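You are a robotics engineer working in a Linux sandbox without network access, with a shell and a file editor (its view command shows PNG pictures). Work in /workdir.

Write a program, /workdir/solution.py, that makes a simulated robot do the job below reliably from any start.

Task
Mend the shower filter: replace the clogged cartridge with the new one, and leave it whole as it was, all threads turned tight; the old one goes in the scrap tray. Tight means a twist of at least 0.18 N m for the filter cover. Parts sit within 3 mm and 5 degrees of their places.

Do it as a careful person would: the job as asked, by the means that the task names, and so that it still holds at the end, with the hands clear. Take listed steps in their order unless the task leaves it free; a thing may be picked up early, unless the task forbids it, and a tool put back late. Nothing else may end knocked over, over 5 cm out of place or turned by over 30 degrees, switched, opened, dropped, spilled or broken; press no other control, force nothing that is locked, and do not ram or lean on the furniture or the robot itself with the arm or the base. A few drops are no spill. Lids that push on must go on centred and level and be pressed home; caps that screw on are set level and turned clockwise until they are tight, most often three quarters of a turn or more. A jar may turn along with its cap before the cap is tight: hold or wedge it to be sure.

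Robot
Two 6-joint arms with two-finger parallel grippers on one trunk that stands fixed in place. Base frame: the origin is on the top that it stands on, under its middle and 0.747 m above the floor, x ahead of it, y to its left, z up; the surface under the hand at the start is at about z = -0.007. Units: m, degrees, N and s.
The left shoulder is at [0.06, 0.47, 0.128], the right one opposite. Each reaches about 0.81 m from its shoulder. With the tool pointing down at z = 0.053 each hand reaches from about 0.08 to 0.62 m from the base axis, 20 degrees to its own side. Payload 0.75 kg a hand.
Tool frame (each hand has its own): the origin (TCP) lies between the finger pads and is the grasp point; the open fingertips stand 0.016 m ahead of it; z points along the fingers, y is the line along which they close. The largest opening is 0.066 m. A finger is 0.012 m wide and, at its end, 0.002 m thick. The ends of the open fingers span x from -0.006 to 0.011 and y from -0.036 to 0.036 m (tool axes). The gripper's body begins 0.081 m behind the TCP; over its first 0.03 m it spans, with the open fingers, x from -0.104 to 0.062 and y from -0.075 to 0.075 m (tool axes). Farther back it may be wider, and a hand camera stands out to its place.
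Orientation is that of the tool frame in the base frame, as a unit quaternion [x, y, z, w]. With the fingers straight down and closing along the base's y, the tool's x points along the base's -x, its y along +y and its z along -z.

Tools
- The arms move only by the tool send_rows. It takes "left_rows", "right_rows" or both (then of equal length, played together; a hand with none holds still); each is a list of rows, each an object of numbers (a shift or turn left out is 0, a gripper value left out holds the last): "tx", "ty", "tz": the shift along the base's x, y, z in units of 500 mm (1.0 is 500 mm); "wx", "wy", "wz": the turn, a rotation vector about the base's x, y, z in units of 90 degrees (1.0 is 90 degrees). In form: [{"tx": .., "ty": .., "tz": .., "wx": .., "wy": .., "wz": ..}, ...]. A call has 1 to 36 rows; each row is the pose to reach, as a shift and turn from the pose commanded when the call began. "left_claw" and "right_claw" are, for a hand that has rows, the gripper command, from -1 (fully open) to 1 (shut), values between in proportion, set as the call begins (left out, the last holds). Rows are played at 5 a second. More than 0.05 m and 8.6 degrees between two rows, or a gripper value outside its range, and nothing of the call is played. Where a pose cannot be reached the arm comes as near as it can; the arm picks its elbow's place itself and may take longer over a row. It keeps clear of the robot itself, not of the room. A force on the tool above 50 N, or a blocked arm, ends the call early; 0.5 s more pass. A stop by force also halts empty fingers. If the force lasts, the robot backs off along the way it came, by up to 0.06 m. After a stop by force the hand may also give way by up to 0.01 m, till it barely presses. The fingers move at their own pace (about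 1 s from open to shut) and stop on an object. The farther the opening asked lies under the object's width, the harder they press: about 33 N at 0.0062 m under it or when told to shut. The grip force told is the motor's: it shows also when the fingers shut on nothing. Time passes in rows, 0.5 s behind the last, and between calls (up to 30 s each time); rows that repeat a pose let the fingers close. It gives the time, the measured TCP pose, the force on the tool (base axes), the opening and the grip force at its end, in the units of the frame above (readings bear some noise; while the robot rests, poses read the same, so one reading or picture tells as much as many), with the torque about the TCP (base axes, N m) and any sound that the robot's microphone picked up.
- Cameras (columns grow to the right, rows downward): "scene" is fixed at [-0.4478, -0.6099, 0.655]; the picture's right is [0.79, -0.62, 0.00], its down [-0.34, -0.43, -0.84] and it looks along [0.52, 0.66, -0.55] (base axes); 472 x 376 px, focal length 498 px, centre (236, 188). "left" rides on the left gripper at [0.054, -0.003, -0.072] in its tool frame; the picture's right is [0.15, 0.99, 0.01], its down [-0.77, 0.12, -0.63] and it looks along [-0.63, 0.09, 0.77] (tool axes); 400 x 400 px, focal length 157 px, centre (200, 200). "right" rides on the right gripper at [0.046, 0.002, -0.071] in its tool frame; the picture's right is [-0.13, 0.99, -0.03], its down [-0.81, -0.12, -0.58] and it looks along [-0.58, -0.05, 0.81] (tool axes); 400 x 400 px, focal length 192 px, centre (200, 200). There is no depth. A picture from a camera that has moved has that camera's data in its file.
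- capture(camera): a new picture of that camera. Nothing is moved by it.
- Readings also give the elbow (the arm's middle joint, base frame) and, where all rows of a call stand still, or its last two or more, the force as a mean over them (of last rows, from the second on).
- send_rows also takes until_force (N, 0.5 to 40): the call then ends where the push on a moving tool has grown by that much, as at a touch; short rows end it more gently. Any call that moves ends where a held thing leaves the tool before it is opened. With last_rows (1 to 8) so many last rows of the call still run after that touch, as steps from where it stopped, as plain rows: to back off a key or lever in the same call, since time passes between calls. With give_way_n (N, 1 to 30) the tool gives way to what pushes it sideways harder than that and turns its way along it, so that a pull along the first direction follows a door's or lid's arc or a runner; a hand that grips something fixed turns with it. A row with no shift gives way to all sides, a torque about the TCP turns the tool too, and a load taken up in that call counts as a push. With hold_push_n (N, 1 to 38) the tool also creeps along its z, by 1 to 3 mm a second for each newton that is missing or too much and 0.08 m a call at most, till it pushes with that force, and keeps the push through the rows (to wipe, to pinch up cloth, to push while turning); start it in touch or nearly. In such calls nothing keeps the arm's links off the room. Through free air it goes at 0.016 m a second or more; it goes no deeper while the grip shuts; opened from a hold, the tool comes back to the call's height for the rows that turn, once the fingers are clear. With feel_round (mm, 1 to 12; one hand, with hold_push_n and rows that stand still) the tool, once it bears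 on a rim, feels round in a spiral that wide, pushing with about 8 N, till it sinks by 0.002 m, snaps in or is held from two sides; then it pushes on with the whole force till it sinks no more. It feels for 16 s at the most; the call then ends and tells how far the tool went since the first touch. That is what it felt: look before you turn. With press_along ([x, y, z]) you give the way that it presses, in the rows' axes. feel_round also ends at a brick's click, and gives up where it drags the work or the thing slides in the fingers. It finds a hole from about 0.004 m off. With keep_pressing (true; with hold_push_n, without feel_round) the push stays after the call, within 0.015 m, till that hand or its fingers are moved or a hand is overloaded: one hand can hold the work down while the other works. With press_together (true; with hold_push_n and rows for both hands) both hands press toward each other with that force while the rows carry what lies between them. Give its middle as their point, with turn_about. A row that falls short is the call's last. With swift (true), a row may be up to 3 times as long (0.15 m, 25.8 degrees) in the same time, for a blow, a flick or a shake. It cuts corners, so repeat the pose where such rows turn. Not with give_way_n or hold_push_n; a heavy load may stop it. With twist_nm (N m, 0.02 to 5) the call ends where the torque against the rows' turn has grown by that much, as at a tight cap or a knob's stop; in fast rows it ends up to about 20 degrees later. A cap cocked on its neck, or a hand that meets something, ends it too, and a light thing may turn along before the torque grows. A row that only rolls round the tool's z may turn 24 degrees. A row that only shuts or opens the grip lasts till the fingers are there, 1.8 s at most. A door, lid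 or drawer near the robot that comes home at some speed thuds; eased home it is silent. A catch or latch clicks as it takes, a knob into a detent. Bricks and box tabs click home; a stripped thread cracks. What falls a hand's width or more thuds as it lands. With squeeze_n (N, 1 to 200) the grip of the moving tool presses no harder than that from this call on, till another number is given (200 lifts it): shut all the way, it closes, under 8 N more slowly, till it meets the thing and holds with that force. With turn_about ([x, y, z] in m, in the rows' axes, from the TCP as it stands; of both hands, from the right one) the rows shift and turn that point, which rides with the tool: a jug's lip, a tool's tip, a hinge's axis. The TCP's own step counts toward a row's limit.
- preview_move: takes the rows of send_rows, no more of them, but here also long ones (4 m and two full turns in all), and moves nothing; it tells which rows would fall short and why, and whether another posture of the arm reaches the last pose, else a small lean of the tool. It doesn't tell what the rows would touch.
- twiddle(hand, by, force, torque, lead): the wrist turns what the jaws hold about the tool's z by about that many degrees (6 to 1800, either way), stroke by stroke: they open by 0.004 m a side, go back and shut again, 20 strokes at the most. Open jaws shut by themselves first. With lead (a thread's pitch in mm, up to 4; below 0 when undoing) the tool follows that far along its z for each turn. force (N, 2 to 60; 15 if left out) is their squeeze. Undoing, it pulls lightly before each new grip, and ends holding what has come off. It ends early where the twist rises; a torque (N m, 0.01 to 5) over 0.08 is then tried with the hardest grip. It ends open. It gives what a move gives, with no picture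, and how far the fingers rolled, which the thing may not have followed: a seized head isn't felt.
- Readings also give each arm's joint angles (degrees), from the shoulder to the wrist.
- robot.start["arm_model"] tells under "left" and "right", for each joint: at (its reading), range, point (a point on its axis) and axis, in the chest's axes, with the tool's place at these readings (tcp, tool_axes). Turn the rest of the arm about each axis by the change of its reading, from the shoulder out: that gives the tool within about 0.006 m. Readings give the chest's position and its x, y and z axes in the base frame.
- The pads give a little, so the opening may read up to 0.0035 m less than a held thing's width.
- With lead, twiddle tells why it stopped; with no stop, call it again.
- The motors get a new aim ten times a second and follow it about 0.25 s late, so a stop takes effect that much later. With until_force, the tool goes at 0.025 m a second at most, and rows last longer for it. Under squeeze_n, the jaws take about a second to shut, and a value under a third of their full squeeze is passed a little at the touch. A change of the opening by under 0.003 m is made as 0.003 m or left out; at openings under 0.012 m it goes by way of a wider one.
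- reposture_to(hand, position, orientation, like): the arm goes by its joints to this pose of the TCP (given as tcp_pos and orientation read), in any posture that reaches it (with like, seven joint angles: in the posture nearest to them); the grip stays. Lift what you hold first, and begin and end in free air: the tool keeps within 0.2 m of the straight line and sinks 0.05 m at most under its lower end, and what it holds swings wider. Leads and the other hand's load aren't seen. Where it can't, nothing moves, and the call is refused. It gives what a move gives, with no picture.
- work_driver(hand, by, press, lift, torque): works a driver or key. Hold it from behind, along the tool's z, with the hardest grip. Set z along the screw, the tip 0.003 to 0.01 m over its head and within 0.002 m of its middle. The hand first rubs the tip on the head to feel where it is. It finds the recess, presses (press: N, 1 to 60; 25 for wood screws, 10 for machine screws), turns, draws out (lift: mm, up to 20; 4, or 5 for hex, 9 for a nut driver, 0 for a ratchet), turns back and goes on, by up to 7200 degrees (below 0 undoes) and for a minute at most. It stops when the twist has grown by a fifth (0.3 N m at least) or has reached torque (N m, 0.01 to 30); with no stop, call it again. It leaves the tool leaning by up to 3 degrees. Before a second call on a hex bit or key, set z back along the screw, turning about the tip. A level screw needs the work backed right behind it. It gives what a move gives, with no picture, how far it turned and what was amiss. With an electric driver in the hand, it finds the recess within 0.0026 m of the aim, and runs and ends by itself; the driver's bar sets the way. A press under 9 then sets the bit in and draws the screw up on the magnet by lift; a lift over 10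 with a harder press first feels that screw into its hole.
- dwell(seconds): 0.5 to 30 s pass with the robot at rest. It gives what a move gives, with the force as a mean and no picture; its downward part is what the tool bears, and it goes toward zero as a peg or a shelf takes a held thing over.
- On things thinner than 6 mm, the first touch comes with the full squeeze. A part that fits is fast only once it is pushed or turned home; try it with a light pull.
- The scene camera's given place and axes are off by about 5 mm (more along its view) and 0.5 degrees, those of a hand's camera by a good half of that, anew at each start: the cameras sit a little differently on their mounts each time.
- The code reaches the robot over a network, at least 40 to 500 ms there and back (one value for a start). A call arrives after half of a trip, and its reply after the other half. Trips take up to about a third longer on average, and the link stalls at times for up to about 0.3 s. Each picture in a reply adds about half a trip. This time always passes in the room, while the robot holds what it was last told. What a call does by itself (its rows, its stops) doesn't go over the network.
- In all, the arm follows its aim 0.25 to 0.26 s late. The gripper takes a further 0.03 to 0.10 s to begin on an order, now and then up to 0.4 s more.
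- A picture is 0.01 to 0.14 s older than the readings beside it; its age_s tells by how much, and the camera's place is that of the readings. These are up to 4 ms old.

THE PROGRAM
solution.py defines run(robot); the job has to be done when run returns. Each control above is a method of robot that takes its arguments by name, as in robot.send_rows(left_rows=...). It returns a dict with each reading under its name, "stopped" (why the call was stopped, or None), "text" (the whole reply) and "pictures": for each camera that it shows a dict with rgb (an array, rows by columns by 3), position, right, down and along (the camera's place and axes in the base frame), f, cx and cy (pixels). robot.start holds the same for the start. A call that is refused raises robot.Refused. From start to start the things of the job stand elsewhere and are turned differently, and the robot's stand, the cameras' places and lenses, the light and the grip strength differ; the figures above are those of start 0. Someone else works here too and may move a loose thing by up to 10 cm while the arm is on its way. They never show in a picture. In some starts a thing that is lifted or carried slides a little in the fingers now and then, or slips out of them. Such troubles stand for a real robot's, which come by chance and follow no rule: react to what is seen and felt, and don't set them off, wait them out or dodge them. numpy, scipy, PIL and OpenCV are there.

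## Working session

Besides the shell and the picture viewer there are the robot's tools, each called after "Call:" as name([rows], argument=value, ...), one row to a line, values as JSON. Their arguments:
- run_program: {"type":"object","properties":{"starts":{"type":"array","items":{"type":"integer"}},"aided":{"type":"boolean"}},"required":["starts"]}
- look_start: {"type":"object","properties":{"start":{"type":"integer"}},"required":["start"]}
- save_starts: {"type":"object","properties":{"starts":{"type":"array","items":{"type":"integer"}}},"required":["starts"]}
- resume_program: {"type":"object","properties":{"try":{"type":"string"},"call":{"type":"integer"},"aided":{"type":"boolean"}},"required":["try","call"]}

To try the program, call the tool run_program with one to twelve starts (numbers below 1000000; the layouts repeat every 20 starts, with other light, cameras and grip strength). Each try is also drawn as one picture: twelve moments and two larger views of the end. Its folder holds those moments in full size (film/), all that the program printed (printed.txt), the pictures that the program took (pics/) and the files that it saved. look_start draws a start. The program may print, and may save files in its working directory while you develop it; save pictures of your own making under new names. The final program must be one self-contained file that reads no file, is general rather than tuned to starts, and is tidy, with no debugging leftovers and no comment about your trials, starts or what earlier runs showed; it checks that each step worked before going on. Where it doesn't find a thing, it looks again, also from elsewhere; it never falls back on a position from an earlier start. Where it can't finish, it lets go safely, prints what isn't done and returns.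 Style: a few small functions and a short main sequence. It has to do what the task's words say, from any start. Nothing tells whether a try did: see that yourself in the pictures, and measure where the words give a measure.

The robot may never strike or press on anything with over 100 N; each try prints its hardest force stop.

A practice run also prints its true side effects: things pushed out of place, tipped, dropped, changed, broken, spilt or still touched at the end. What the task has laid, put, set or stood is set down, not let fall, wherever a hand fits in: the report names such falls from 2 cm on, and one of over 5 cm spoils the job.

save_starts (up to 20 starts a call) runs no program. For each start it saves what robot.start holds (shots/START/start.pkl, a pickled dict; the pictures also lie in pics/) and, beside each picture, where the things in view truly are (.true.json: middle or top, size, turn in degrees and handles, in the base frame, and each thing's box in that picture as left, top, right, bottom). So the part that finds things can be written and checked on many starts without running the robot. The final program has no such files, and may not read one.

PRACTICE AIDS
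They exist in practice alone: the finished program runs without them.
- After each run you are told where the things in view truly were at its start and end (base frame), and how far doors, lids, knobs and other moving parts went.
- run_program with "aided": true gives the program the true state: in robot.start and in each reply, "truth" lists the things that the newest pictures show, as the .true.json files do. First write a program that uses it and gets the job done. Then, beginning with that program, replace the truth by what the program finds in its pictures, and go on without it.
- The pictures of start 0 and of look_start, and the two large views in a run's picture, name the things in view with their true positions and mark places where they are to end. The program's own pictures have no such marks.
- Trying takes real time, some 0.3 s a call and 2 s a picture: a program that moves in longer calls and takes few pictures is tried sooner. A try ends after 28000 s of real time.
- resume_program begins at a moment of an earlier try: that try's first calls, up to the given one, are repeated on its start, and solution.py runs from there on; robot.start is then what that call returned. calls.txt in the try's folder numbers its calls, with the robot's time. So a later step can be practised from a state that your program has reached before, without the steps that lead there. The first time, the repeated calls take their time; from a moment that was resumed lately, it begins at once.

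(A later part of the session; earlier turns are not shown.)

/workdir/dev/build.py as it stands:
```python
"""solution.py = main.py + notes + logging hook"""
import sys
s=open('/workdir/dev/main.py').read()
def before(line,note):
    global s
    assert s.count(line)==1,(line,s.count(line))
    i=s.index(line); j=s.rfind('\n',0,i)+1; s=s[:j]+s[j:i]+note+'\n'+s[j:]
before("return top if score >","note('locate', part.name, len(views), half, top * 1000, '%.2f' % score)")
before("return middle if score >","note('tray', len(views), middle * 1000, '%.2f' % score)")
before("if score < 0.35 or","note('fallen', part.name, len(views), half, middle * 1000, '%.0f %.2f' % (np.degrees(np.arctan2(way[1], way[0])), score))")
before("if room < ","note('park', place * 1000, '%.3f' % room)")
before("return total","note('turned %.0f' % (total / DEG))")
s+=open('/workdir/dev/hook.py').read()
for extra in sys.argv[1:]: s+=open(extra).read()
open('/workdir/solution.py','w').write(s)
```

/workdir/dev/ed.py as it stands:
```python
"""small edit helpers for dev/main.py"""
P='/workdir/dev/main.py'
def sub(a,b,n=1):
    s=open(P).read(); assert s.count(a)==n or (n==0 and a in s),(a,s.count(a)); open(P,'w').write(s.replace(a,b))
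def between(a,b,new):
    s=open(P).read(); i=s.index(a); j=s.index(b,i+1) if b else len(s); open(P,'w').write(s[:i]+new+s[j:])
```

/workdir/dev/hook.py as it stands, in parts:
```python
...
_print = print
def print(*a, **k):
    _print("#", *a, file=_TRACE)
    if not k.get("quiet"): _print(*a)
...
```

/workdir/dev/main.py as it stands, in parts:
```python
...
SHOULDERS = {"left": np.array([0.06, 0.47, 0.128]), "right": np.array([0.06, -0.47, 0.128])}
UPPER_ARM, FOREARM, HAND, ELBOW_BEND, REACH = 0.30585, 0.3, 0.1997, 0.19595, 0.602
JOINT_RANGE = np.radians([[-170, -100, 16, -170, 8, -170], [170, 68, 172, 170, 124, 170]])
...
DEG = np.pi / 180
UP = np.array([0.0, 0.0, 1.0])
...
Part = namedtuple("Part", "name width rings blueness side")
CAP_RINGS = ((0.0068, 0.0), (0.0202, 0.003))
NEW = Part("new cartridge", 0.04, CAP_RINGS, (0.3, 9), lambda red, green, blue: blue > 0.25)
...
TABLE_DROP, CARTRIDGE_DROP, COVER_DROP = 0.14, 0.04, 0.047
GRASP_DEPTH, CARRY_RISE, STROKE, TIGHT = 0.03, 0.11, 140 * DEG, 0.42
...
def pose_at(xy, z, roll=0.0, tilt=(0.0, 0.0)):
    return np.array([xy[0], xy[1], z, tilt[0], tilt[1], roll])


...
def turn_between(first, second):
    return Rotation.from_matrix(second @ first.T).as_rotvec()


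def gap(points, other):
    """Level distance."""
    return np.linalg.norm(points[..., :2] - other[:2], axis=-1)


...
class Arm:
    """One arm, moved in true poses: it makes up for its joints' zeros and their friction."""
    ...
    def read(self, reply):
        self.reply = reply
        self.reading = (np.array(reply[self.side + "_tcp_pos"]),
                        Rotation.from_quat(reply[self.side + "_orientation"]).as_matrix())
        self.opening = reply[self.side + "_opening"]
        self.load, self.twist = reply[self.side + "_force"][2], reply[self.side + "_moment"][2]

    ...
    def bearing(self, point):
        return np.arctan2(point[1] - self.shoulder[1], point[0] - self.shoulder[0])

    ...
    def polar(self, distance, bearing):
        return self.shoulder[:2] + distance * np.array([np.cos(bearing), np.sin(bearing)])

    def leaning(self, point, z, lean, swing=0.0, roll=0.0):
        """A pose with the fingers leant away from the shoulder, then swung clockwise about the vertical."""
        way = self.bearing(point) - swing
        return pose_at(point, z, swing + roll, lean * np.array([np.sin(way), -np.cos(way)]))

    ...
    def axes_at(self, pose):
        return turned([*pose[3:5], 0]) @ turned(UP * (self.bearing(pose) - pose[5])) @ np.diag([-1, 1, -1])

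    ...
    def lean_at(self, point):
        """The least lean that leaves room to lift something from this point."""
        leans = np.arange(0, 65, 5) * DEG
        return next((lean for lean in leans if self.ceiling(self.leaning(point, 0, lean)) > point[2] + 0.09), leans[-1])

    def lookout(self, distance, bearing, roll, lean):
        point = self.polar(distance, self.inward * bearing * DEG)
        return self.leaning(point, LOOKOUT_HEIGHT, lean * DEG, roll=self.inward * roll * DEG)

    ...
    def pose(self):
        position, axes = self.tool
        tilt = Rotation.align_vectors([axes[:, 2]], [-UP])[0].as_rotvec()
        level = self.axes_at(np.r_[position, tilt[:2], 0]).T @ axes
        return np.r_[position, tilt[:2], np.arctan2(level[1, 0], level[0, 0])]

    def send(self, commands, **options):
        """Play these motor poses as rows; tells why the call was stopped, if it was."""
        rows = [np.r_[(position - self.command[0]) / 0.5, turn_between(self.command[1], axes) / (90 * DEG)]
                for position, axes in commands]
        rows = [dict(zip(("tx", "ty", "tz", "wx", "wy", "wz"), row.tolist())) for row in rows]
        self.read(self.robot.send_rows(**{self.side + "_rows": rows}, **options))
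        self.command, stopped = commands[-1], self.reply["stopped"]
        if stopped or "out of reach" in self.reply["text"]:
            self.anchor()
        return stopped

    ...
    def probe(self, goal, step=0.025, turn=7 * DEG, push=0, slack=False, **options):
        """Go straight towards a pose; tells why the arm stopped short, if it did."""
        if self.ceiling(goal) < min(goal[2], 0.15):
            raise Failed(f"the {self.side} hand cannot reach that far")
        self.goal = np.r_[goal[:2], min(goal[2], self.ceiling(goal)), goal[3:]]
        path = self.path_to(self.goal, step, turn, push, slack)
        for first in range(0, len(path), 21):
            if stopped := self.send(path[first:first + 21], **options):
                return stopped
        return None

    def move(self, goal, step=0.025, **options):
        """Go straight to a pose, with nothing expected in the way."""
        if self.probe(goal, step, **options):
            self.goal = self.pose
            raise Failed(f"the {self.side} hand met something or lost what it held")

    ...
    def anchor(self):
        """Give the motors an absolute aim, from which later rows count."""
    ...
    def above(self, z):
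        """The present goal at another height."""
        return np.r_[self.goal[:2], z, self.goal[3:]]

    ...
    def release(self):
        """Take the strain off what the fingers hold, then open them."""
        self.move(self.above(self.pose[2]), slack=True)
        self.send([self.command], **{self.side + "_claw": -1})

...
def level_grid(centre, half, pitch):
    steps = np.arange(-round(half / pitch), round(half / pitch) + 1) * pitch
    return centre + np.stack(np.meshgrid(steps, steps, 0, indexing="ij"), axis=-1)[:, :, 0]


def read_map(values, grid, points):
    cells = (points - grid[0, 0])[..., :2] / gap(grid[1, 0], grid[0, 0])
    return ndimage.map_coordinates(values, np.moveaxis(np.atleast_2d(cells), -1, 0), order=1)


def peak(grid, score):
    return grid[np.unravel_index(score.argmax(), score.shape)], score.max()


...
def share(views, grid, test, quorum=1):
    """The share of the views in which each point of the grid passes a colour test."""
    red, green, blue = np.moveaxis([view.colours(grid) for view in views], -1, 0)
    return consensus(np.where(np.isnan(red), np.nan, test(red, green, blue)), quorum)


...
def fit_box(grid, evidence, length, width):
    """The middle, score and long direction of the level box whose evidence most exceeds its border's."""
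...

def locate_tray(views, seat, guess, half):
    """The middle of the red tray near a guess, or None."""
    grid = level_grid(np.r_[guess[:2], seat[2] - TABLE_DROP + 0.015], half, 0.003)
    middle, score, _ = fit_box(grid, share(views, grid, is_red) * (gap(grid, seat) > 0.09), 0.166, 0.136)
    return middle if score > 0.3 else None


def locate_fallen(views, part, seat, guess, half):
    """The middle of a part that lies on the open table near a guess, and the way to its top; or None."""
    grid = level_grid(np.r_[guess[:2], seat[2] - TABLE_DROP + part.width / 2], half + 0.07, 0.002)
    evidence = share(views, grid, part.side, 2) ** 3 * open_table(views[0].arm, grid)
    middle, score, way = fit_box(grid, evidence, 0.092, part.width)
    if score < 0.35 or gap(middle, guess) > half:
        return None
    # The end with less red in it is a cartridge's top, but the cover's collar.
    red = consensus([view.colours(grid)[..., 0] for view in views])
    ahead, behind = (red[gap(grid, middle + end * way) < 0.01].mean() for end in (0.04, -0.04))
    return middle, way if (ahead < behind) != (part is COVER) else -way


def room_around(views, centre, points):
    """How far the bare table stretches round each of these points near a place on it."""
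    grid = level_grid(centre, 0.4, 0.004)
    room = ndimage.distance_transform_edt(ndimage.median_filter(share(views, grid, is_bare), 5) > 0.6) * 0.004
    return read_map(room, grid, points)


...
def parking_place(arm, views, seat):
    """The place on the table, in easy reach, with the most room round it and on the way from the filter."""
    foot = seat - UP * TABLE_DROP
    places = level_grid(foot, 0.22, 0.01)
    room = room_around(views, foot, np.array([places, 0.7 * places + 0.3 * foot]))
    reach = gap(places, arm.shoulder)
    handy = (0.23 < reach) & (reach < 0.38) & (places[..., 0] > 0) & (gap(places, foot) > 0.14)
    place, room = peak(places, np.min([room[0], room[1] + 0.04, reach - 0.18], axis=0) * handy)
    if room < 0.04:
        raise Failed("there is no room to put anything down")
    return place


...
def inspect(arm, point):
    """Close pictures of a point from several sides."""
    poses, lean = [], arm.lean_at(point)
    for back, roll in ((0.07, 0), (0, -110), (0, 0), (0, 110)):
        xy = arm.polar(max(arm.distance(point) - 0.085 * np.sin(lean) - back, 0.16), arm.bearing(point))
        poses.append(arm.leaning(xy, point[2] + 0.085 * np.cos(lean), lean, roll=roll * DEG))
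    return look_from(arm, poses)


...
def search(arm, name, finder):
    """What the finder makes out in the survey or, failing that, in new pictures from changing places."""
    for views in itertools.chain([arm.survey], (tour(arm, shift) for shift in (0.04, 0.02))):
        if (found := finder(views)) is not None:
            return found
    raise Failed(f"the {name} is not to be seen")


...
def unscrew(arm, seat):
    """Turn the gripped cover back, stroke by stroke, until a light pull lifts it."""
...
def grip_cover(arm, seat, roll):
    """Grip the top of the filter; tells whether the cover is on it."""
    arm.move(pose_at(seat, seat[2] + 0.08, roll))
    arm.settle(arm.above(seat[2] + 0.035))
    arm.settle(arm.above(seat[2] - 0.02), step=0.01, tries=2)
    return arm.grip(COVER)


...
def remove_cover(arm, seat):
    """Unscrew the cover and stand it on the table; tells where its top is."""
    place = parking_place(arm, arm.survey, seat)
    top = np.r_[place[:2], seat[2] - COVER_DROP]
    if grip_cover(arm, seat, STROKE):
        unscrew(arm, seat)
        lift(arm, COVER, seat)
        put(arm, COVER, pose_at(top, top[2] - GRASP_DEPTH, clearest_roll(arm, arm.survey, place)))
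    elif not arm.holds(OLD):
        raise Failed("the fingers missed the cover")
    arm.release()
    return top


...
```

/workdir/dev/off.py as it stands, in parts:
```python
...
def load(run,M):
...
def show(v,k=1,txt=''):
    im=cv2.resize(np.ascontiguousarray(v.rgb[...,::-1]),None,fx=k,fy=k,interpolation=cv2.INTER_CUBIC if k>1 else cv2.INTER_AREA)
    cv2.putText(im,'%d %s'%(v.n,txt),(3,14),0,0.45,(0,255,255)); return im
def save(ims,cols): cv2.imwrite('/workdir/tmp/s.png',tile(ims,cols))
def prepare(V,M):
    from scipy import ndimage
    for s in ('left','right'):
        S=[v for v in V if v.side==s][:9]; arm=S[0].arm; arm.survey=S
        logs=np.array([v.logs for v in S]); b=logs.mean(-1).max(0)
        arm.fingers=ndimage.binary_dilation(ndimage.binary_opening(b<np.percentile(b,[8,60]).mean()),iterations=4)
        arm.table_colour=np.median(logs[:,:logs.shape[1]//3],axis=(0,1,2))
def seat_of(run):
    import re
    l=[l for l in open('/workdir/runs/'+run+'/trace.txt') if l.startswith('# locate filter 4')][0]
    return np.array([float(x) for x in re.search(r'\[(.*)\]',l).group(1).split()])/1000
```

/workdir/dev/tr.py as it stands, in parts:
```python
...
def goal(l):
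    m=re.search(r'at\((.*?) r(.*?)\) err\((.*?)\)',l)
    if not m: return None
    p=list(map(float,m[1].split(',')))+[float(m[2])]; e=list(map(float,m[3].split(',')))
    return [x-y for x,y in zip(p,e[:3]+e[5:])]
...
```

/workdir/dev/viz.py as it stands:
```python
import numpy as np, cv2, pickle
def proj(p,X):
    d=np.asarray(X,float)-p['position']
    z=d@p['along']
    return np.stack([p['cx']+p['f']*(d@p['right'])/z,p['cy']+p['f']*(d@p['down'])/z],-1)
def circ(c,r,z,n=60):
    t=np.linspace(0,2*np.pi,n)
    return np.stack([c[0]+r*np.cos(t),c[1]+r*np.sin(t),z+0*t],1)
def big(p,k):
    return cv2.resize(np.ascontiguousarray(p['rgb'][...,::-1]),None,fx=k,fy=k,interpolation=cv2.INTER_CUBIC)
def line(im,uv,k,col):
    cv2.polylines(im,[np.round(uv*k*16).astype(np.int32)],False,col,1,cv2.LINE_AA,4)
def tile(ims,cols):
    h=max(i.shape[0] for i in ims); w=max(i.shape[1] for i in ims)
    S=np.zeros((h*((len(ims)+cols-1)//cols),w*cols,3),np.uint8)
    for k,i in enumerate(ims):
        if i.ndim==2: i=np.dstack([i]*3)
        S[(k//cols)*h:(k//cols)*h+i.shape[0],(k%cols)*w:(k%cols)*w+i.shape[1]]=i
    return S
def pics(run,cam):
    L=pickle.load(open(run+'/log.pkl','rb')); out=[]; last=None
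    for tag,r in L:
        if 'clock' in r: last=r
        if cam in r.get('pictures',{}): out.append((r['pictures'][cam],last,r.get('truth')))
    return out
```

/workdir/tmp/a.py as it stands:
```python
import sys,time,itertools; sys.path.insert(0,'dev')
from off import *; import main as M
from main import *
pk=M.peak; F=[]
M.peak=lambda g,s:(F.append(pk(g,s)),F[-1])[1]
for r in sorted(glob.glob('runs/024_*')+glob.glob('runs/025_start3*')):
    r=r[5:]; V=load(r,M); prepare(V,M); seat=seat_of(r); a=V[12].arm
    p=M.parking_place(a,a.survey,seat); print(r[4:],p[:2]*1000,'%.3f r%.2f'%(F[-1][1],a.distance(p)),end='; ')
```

```bash
cd /workdir && awk '$1>=283 && $1<=346' runs/028_start22/trace.txt | grep -v "anchor\|look$" | sed 's/right hand out of reach, approached as far as the arm can://; s/the arm would meet the robot.s body//; s/ F(.*op[0-9.]*//' | cut -c1-200 | awk 'NR<=4 || NR>=10' | head -32; cat > tmp/st.py <<'E'
def _run(robot):
    arm = Arm(robot, "right"); arm.move(arm.above(0.33)); arm.anchor(); arm.move(arm.lookout(0.18, 95, 0, 0))
    arm.move(pose_at((-0.05, -0.2), 0.19))
    c0 = arm.command[0]; r0 = arm.reading[0]
    def go(ys):
        r = robot.send_rows(right_rows=[{"ty": y / 0.5} for y in ys])
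        _print(ys, (np.array(r["right_tcp_pos"]) - r0) * 1000, r["stopped"], [l for l in r["text"].split("\n") if "reach" in l or "command" in l])
    go([0.04, 0.08, 0.12, 0.16]); go([-0.04, -0.08]); go([0.045, 0.09, 0.135]); go([0.04]); go([0.04]); go([-0.04, -0.08])
E
python3 dev/build.py tmp/st.py
```

```text
285 464s r ck/take/inspect/look_from/settle/probe at(-61.9,-110.5,190.2 r-9) err(0.1,1.5,1.5,0.4,0.2,-9.2) ! row 16 (row 16: ; short by 0.001 m and 9.0 degrees)
288 465s r ck/take/inspect/look_from/settle/probe at(-61.9,-110.5,190.2 r-9) err(0.1,1.5,1.5,0.4,0.2,-119.2) ! row 1 (row 1: ; short by 0.011 m and 7.0 degrees)
291 471s r it_cover/pick/take/take_standing/probe at(-61.9,-110.5,190.2 r-9) err(-2.9,4.0,26.5,0.4,0.2,-24.2) ! row 1 (row 1: ; short by 0.003 m and 7.0 degrees)
293 472s r r/pick/take/take_standing/settle/probe at(-61.9,-110.5,190.2 r-9) err(-2.9,4.0,71.5,0.4,0.2,-24.2) ! row 1 (row 1: ; short by 0.016 m and 7.0 degrees)
306 478s r r/pick/take/take_standing/settle/probe at(-61.9,-110.5,190.2 r-9) err(-2.9,4.0,126.5,0.5,0.1,-24.2) ! row 1 (row 1: ; short by 0.024 m and 5.0 degrees)
308 479s r r/pick/take/take_standing/settle/probe at(-61.9,-110.5,190.2 r-9) err(-2.9,4.0,126.5,0.5,0.1,-23.8) ! row 1 (row 1: ; short by 0.024 m and 5.0 degrees)
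310 480s r r/pick/take/take_standing/settle/probe at(-61.9,-110.5,190.2 r-9) err(-2.9,4.0,126.5,0.5,0.1,-23.8) ! row 1 (row 1: ; short by 0.027 m and 5.0 degrees)
311 482s r fit_cover/pick/take/take_standing/grip at(-61.9,-110.5,190.2 r-9) err(-2.9,4.0,126.5,0.5,0.1,-23.8)
313 483s r /refit_cover/pick/let_go/release/probe at(-61.9,-110.5,190.2 r-9) err(-2.9,4.0,0.0,0.5,0.1,-23.8) ! row 1 (row 1: ; short by 0.005 m and 8.0 degrees)
314 485s r ttempt/refit_cover/pick/let_go/release at(-62.0,-110.5,190.2 r-9) err(-3.0,4.0,-0.0,0.4,0.2,-23.7)
316 486s r refit_cover/pick/let_go/withdraw/probe at(-62.0,-110.5,190.2 r-9) err(-3.0,4.0,-49.8,0.4,0.2,-23.7) ! row 1 (row 1: ; short by 0.017 m and 5.0 degrees)
318 487s r refit_cover/pick/let_go/withdraw/probe at(-62.0,-110.5,190.2 r-9) err(-217.0,194.9,-139.8,0.4,0.2,-8.7) ! row 1 (row 1: ; short by 0.043 m and 7.0 degrees)
320 488s r refit_cover/pick/let_go/withdraw/probe at(-62.0,-110.5,190.2 r-9) err(-295.2,259.5,-139.8,0.4,0.2,-8.7) ! row 1 (row 1: ; short by 0.045 m and 7.0 degrees)
322 490s r ck/take/inspect/look_from/settle/probe at(-62.0,-110.5,190.2 r-9) err(-24.4,70.8,11.5,0.4,0.2,-8.7) ! row 1 (row 1: ; short by 0.027 m and 7.0 degrees)
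324 494s r ck/take/inspect/look_from/settle/probe at(-53.4,-113.2,176.8 r-110) err(6.6,1.8,-1.8,0.4,1.2,-0.2)
327 498s r ck/take/inspect/look_from/settle/probe at(-60.1,-112.8,170.6 r-6) err(-0.1,2.2,-8.0,-0.8,-0.1,-6.2) ! row 17 (row 17: ; short by 0.001 m and 9.0 degrees)
330 499s r ck/take/inspect/look_from/settle/probe at(-60.1,-112.8,170.6 r-6) err(-0.1,2.2,-8.0,-0.8,-0.1,-116.2) ! row 1 (row 1: ; short by 0.003 m and 5.0 degrees)
333 505s r it_cover/pick/take/take_standing/probe at(-60.1,-112.8,170.6 r-6) err(-0.6,1.2,9.0,-0.8,-0.1,-21.2) ! row 1 (row 1: ; short by 0.001 m and 4.0 degrees)
335 506s r r/pick/take/take_standing/settle/probe at(-60.1,-112.7,170.3 r-6) err(-0.6,1.3,53.7,-0.8,-0.2,-21.0) ! row 1 (row 1: ; short by 0.014 m and 4.0 degrees)
337 507s r r/pick/take/take_standing/settle/probe at(-60.1,-112.7,170.3 r-6) err(-0.6,1.3,53.7,-0.8,-0.2,-21.0) ! row 1 (row 1: ; short by 0.016 m and 4.0 degrees)
339 508s r r/pick/take/take_standing/settle/probe at(-60.1,-112.7,170.3 r-6) err(-0.6,1.3,53.7,-0.8,-0.2,-21.0) ! row 1 (row 1: ; short by 0.018 m and 4.0 degrees)
341 509s r r/pick/take/take_standing/settle/probe at(-60.1,-112.7,170.3 r-6) err(-0.6,1.3,53.7,-0.8,-0.2,-21.0) ! row 1 (row 1: ; short by 0.019 m and 5.0 degrees)
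343 510s r r/pick/take/take_standing/settle/probe at(-60.1,-112.7,170.3 r-6) err(-0.6,1.3,53.7,-0.8,-0.2,-21.0) ! row 1 (row 1: ; short by 0.019 m and 5.0 degrees)
345 511s r r/pick/take/take_standing/settle/probe at(-60.1,-112.7,170.3 r-6) err(-0.6,1.3,53.7,-0.8,-0.2,-21.0) ! row 1 (row 1: ; short by 0.022 m and 5.0 degrees)
```

Call:
run_program(starts=[22], aided=true)

```text
start 22: the program ran to its end; ended at 14 s after 10 calls; force stops 0; side effects: none; picture: runs/031_start22/film.png
truly, at the start (base frame, m): new cartridge middle [0.114, -0.236, 0.051], turned -32.0 degrees; filter cover middle [0.187, -0.073, 0.101], turned 29.0 degrees; clogged cartridge middle [0.187, -0.073, 0.092], turned -77.0 degrees; scrap top [0.167, 0.228, 0.004], turned -65.0 degrees; leaflet middle [0.486, -0.126, 0.124], turned -83.0 degrees; scrap tray middle [0.167, 0.228, 0.016], turned -65.0 degrees; cross handle middle [0.389, -0.41, 0.009], turned 47.0 degrees
truly, at the end (base frame, m): new cartridge middle [0.114, -0.236, 0.051], turned -32.0 degrees; filter cover middle [0.187, -0.073, 0.101], turned 29.0 degrees; clogged cartridge middle [0.187, -0.073, 0.092], turned -77.0 degrees; scrap top [0.167, 0.228, 0.004], turned -65.0 degrees; leaflet middle [0.486, -0.126, 0.124], turned -83.0 degrees; scrap tray middle [0.167, 0.228, 0.016], turned -65.0 degrees
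[0.04, 0.08, 0.12, 0.16] [-2.7 66.4 -5.5] None ["right hand out of reach, approached as far as the arm can: row 2 (row 2: the arm would meet the robot's body; short by 0.011 m and 0.0 degrees)"]
[-0.04, -0.08] [-1.  -8.9 -4.1] None []
[0.045, 0.09, 0.135] [-1.8 66.1 -4.2] None ["right hand out of reach, approached as far as the arm can: row 2 (row 2: the arm would meet the robot's body; short by 0.011 m and 0.0 degrees)"]
[0.04] [-2.  66.6 -4. ] None ["right hand out of reach, approached as far as the arm can: row 1 (row 1: the arm would meet the robot's body; short by 0.039 m and 0.0 degrees)"]
[0.04] [-2.  66.6 -4. ] None ["right hand out of reach, approached as far as the arm can: row 1 (row 1: the arm would meet the robot's body; short by 0.039 m and 0.0 degrees)"]
[-0.04, -0.08] [-1.7 -8.1 -6.3] None []
```

```bash
cd /workdir && python3 - <<'E'
import glob,re
for f in sorted(glob.glob('/workdir/runs/0[012]*/trace.txt')):
    t=open(f).read(); out=[]
    for nm in ('cov',):
        prev=None
        for l in t.split('\n'):
            m=re.search(nm+r'\((-?\d+),(-?\d+),(-?\d+)',l)
            if m:
                p=list(map(int,m.groups()))
                if prev and abs(p[2]-prev[2])<2 and p[2]<60 and abs(p[0]-prev[0])+abs(p[1]-prev[1])>15: out.append((prev[:2],p[:2],round(((p[0]-prev[0])**2+(p[1]-prev[1])**2)**.5),l.split()[3][-30:]))
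                prev=p
    if out: print(f[14:-10],out)
E
cat > tmp/st.py <<'E'
def _run(robot):
    arm = Arm(robot, "right"); arm.move(arm.above(0.33)); arm.anchor(); arm.move(arm.lookout(0.18, 95, 0, 0))
    for z, lean in ((0.05, 0), (0.13, 0), (0.25, 0), (0.015, -25), (0.2, -25)):
        line = "z %.2f lean %d: " % (z, lean)
        for d in (0.11, 0.13, 0.15, 0.17, 0.19, 0.22, 0.25):
            line += " %.2f " % d
            for roll in (-135, -90, -45, 0, 45, 90, 135):
                p = arm.leaning(arm.polar(d, 90 * DEG), z, lean * DEG, roll * DEG)
                row = np.r_[(p[:3] - arm.command[0]) / 0.5, turn_between(arm.command[1], arm.axes_at(p)) / (90 * DEG)]
                r = robot.preview_move(right_rows=[dict(zip(("tx", "ty", "tz", "wx", "wy", "wz"), row.tolist()))])
                line += "X" if "body" in r["text"] else "?" if "short" in r["text"] else "."
        _print(line)
E
python3 dev/build.py tmp/st.py
```

```text
008_start9 [([-34, -267], [46, -290], 83, 'settle')]
012_start0 [([192, -242], [149, -307], 78, 'settle')]
012_start12 [([27, -255], [87, -208], 76, 'settle')]
013_start13 [([197, -276], [184, -286], 16, 'attempt/refit_cover/pick/lift')]
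024_start23 [([196, -279], [185, -219], 61, 't_cover/pick/take/settle/probe')]
024_start25 [([125, -205], [138, -158], 49, 'pt/refit_cover/pick/take/probe'), ([138, -158], [148, -119], 40, 't_cover/pick/take/settle/probe')]
025_start37 [([257, -349], [265, -268], 81, 't_cover/pick/take/settle/probe')]
026_start47 [([12, -244], [-13, -273], 38, 'pt/refit_cover/pick/take/probe'), ([-13, -273], [-41, -306], 43, 't_cover/pick/take/settle/probe')]
027_start24 [([362, -258], [323, -295], 54, '/pick/take/take_standing/probe')]
028_start22 [([-4, -136], [-69, -114], 69, 'ake/take_standing/settle/probe'), ([-68, -101], [-46, -120], 29, 'attempt/let_go/withdraw/probe')]
028_start24 [([361, -257], [366, -198], 59, 'inspect/look_from/settle/probe')]
```

Call:
run_program(starts=[22], aided=true)

```text
start 22: the program ran to its end; ended at 41 s after 248 calls; force stops 0; side effects: none; picture: runs/032_start22/film.png
truly, at the start (base frame, m): new cartridge middle [0.114, -0.236, 0.051], turned -32.0 degrees; filter cover middle [0.187, -0.073, 0.101], turned 29.0 degrees; clogged cartridge middle [0.187, -0.073, 0.092], turned -77.0 degrees; scrap top [0.167, 0.228, 0.004], turned -65.0 degrees; leaflet middle [0.486, -0.126, 0.124], turned -83.0 degrees; scrap tray middle [0.167, 0.228, 0.016], turned -65.0 degrees; cross handle middle [0.389, -0.41, 0.009], turned 47.0 degrees
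truly, at the end (base frame, m): new cartridge middle [0.114, -0.236, 0.051], turned -32.0 degrees; filter cover middle [0.187, -0.073, 0.101], turned 29.0 degrees; clogged cartridge middle [0.187, -0.073, 0.092], turned -77.0 degrees; scrap top [0.167, 0.228, 0.004], turned -65.0 degrees; leaflet middle [0.486, -0.126, 0.124], turned -83.0 degrees; scrap tray middle [0.167, 0.228, 0.016], turned -65.0 degrees
z 0.05 lean 0:  0.11 XXXXXXX 0.13 XXX.XXX 0.15 XXX..XX 0.17 ....... 0.19 ....... 0.22 ....... 0.25 .......
z 0.13 lean 0:  0.11 ....... 0.13 ....... 0.15 ....... 0.17 ....... 0.19 ....... 0.22 ....... 0.25 .......
z 0.25 lean 0:  0.11 ....... 0.13 ....... 0.15 ....... 0.17 ....... 0.19 ....... 0.22 ....... 0.25 .......
z 0.01 lean -25:  0.11 XXXXXXX 0.13 XXX.XXX 0.15 XXX..XX 0.17 XX...XX 0.19 X.....X 0.22 ....... 0.25 .......
z 0.20 lean -25:  0.11 ....... 0.13 ....... 0.15 ....... 0.17 ....... 0.19 ....... 0.22 ....... 0.25 .......
```

```bash
cd /workdir && cp dev/main.py dev/main_v3.py && python3 - <<'E'
import sys; sys.path.insert(0,'dev')
from ed import *
sub("""        self.command, stopped = commands[-1], self.reply["stopped"]
        if stopped or "out of reach" in self.reply["text"]:
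            self.anchor()
""","""        self.command = commands[-1]
        if stopped := bool(self.reply["stopped"] or "out of reach" in self.reply["text"]):
            self.anchor()
""")
sub("tells why the call was stopped, if it was.","tells whether the arm stopped short.")
sub("tells why the arm stopped short, if it did.","tells whether the arm stopped short.")
sub("""        for first in range(0, len(path), 21):
            if stopped := self.send(path[first:first + 21], **options):
                return stopped
        return None
""","""        return any(self.send(path[first:first + 21], **options) for first in range(0, len(path), 21))
""")
sub("""        self.move(self.above(self.pose[2]), slack=True)
        self.send""","""        self.probe(self.above(self.pose[2]), slack=True)
        self.send""")
sub("""UPPER_ARM, FOREARM, HAND,""","""MAST = np.array([-0.04, 0.0])
UPPER_ARM, FOREARM, HAND,""")
sub("""    return read_map(room, grid, points)""","""    return np.minimum(read_map(room, grid, points), gap(points, MAST) - 0.06)""")
sub("""    place, room = peak(places, np.min([room[0], room[1] + 0.04, reach - 0.18], axis=0) * handy)
""","""    off_robot = np.minimum(reach - 0.18, gap(places, MAST) - 0.145)
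    place, room = peak(places, np.min([room[0], room[1] + 0.04, off_robot], axis=0) * handy)
""")
sub("""    poses, lean = [], arm.lean_at(point)
    for back, roll in ((0.07, 0), (0, -110), (0, 0), (0, 110)):
        xy = arm.polar(max(arm.distance(point) - 0.085 * np.sin(lean) - back, 0.16), arm.bearing(point))
""","""    poses, lean = [], arm.lean_at(point)
    distance = arm.distance(point) - 0.085 * np.sin(lean) - (0.06 if gap(point, MAST) < 0.135 else 0)
    for back, roll in ((0.07, 0), (0, -110), (0, 0), (0, 110)):
        xy = arm.polar(max(distance - back, 0.16), arm.bearing(point))
""")
sub("""    if grip_cover(arm, seat, STROKE):
        unscrew(arm, seat)
""","""    if grip_cover(arm, seat, STROKE / 2):
        # A cover that sits loose on the neck catches there unless it is first turned in a little.
        while arm.twist < 0.2 and arm.goal[5] < STROKE:
            arm.move(pose_at(seat, arm.pose[2], arm.goal[5] + 3 * DEG), slack=True)
        unscrew(arm, seat)
""")
E
python3 tmp/a.py; python3 - <<'E'
import glob,re,numpy as np
s=set()
for f in sorted(glob.glob('/workdir/runs/02[456]*/trace.txt')):
    l=open(f).readline(); o=[]
    for nm in ('cov','new'):
        m=re.search(nm+r'\((-?\d+),(-?\d+)',l)
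        if m: x,y=map(int,m.groups()); o.append(round(np.hypot(x+40,y)))
    s.add(tuple(o))
print(sorted(s))
E
```

```text
start20 [ 319.  -274.5] 0.145 r0.32; start21 [   9. -216.] 0.076 r0.26; start22 [ 307.5 -297.5] 0.118 r0.30; start23 [ 211. -264.] 0.070 r0.26; start24 [ 366.5 -259. ] 0.169 r0.37; start25 [ 158. -185.] 0.121 r0.30; start26 [ 404. -317.] 0.116 r0.38; start27 [  67.  -204.5] 0.082 r0.27; start28 [ 301.5 -308.5] 0.106 r0.29; start29 [  81. -198.] 0.087 r0.27; start31 [ 398.5 -324. ] 0.125 r0.37; start32 [ 233. -256.] 0.092 r0.28; start33 [ 205. -244.] 0.089 r0.27; start34 [ 210. -218.] 0.112 r0.29; start35 [ 340.  -262.5] 0.156 r0.35; start36 [ 289.  -332.5] 0.086 r0.27; start37 [ 266. -291.] 0.087 r0.27; start38 [ 159.  -246.5] 0.059 r0.24; start39 [  11.5 -228.5] 0.064 r0.25; [(149, 313), (167, 216), (179, 304), (192, 191), (203, 232), (206, 299), (209, 379), (215, 226), (216, 339), (216, 419), (224, 277), (234, 350), (238, 282), (258, 224), (259, 370), (280, 387), (280, 389), (302, 385), (357, 267), (395, 418)]
```

```bash
cd /workdir && python3 - <<'E'
import sys; sys.path.insert(0,'dev')
from ed import *
between("def locate_tray","def locate_fallen",'''def locate_tray(views, seat, guess, half):
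    """The middle of the red tray near a guess and the share of its floor that is covered; or None."""
    grid = level_grid(np.r_[guess[:2], seat[2] - TABLE_DROP + 0.015], half, 0.003)
    red = share(views, grid, is_red) * (gap(grid, seat) > 0.09)
    middle, score, way = fit_box(grid, red, 0.166, 0.136)
    floor = middle + level_grid(0, 1, 0.1) @ [0.06 * way, 0.035 * np.cross(UP, way), UP]
    return Tray(middle, 1 - read_map(red, grid, floor).mean()) if score > 0.3 else None


''')
sub('''CAP_RINGS = ''','''Tray = namedtuple("Tray", "middle covered")
CAP_RINGS = ''')
E
cat > tmp/b.py <<'E'
import sys,time,itertools; sys.path.insert(0,'dev')
from off import *; import main as M
from main import *
for r in sorted(glob.glob('runs/02[4-8]_*')):
    r=r[5:]; V=load(r,M); prepare(V,M); seat=seat_of(r)
    L=[v for v in V if v.side=='left']; v=L[-1]
    if 'scrap_old' not in v.who or 'pick' in v.who: continue
    t0=M.locate_tray(L[:9],seat,seat+[0,.25,0],.35)
    t=M.locate_tray([v],seat,t0.middle,0.2)
    print(r[:3],r[9:],'%.2f'%t0.covered,t and '%.2f %.0f'%(t.covered,1000*gap(t.middle,np.array(v.truth['tray']['centre']))),end='; ')
E
python3 tmp/b.py
```

```text
024 20 0.00 0.04 1; 024 21 0.00 0.35 3; 024 22 0.00 0.19 17; 024 23 0.00 0.09 7; 024 24 0.00 0.05 17; 024 25 0.00 0.34 1; 024 26 0.00 0.05 56; 024 27 0.00 0.03 38; 024 28 0.00 0.25 24; 024 29 0.00 0.19 4; 024 31 0.00 0.04 50; 024 32 0.00 0.31 9; 025 33 0.00 0.13 5; 025 34 0.00 0.18 18; 025 35 0.00 0.02 14; 025 37 0.00 0.04 31; 025 38 0.00 0.38 7; 025 39 0.00 0.04 29; 025 53 0.00 0.09 7; 025 54 0.00 0.06 30; 025 55 0.00 0.03 11; 025 56 0.00 0.05 13; 025 59 0.00 0.03 27; 026 36 0.00 None; 026 40 0.00 0.22 2; 026 41 0.00 0.55 8; 026 42 0.00 0.43 11; 026 43 0.00 0.79 6; 026 44 0.00 0.18 5; 026 45 0.00 None; 026 46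 0.00 0.70 3; 026 47 0.00 0.49 11; 026 48 0.00 0.14 3; 026 49 0.00 0.06 7; 026 51 0.00 0.16 7; 028 20 0.00 0.08 3; 028 22 0.00 0.26 12; 028 23 0.00 0.28 5; 028 24 0.00 0.23 6; 028 36 0.00 0.26 25; 028 47 0.00 0.23 8; 
```

```bash
cd /workdir && cat > tmp/b.py <<'E'
import sys,time,itertools; sys.path.insert(0,'dev')
from off import *; import main as M
from main import *
ims=[]
for r in ('028_start20','028_start47','028_start22','028_start36'):
    V=load(r,M); prepare(V,M); seat=seat_of(r)
    L=[v for v in V if v.side=='left']; v=L[-1]
    ims.append(show(v,0.75,r))
save(ims,4)
E
python3 tmp/b.py
```

```text
(no output)
```

View /workdir/tmp/s.png

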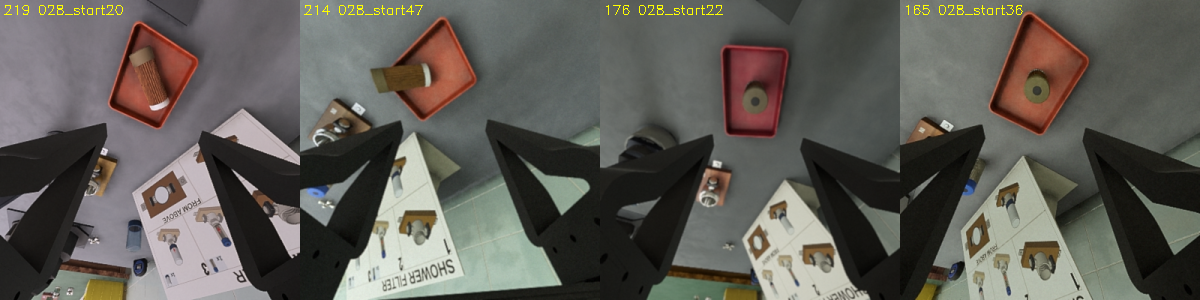

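```bash
cd /workdir && python3 - <<'E'
import sys; sys.path.insert(0,'dev')
from ed import *
between("def locate_tray","def locate_fallen",'''def locate_tray(views, seat, guess, half):
    """The middle of the red tray near a guess, or None."""
    grid = level_grid(np.r_[guess[:2], seat[2] - TABLE_DROP + 0.015], half, 0.003)
    middle, score, _ = fit_box(grid, share(views, grid, is_red) * (gap(grid, seat) > 0.09), 0.166, 0.136)
    return middle if score > 0.3 else None


''')
sub('''Tray = namedtuple("Tray", "middle covered")
''','')
E
python3 dev/build.py
```

```text
(no output)
```

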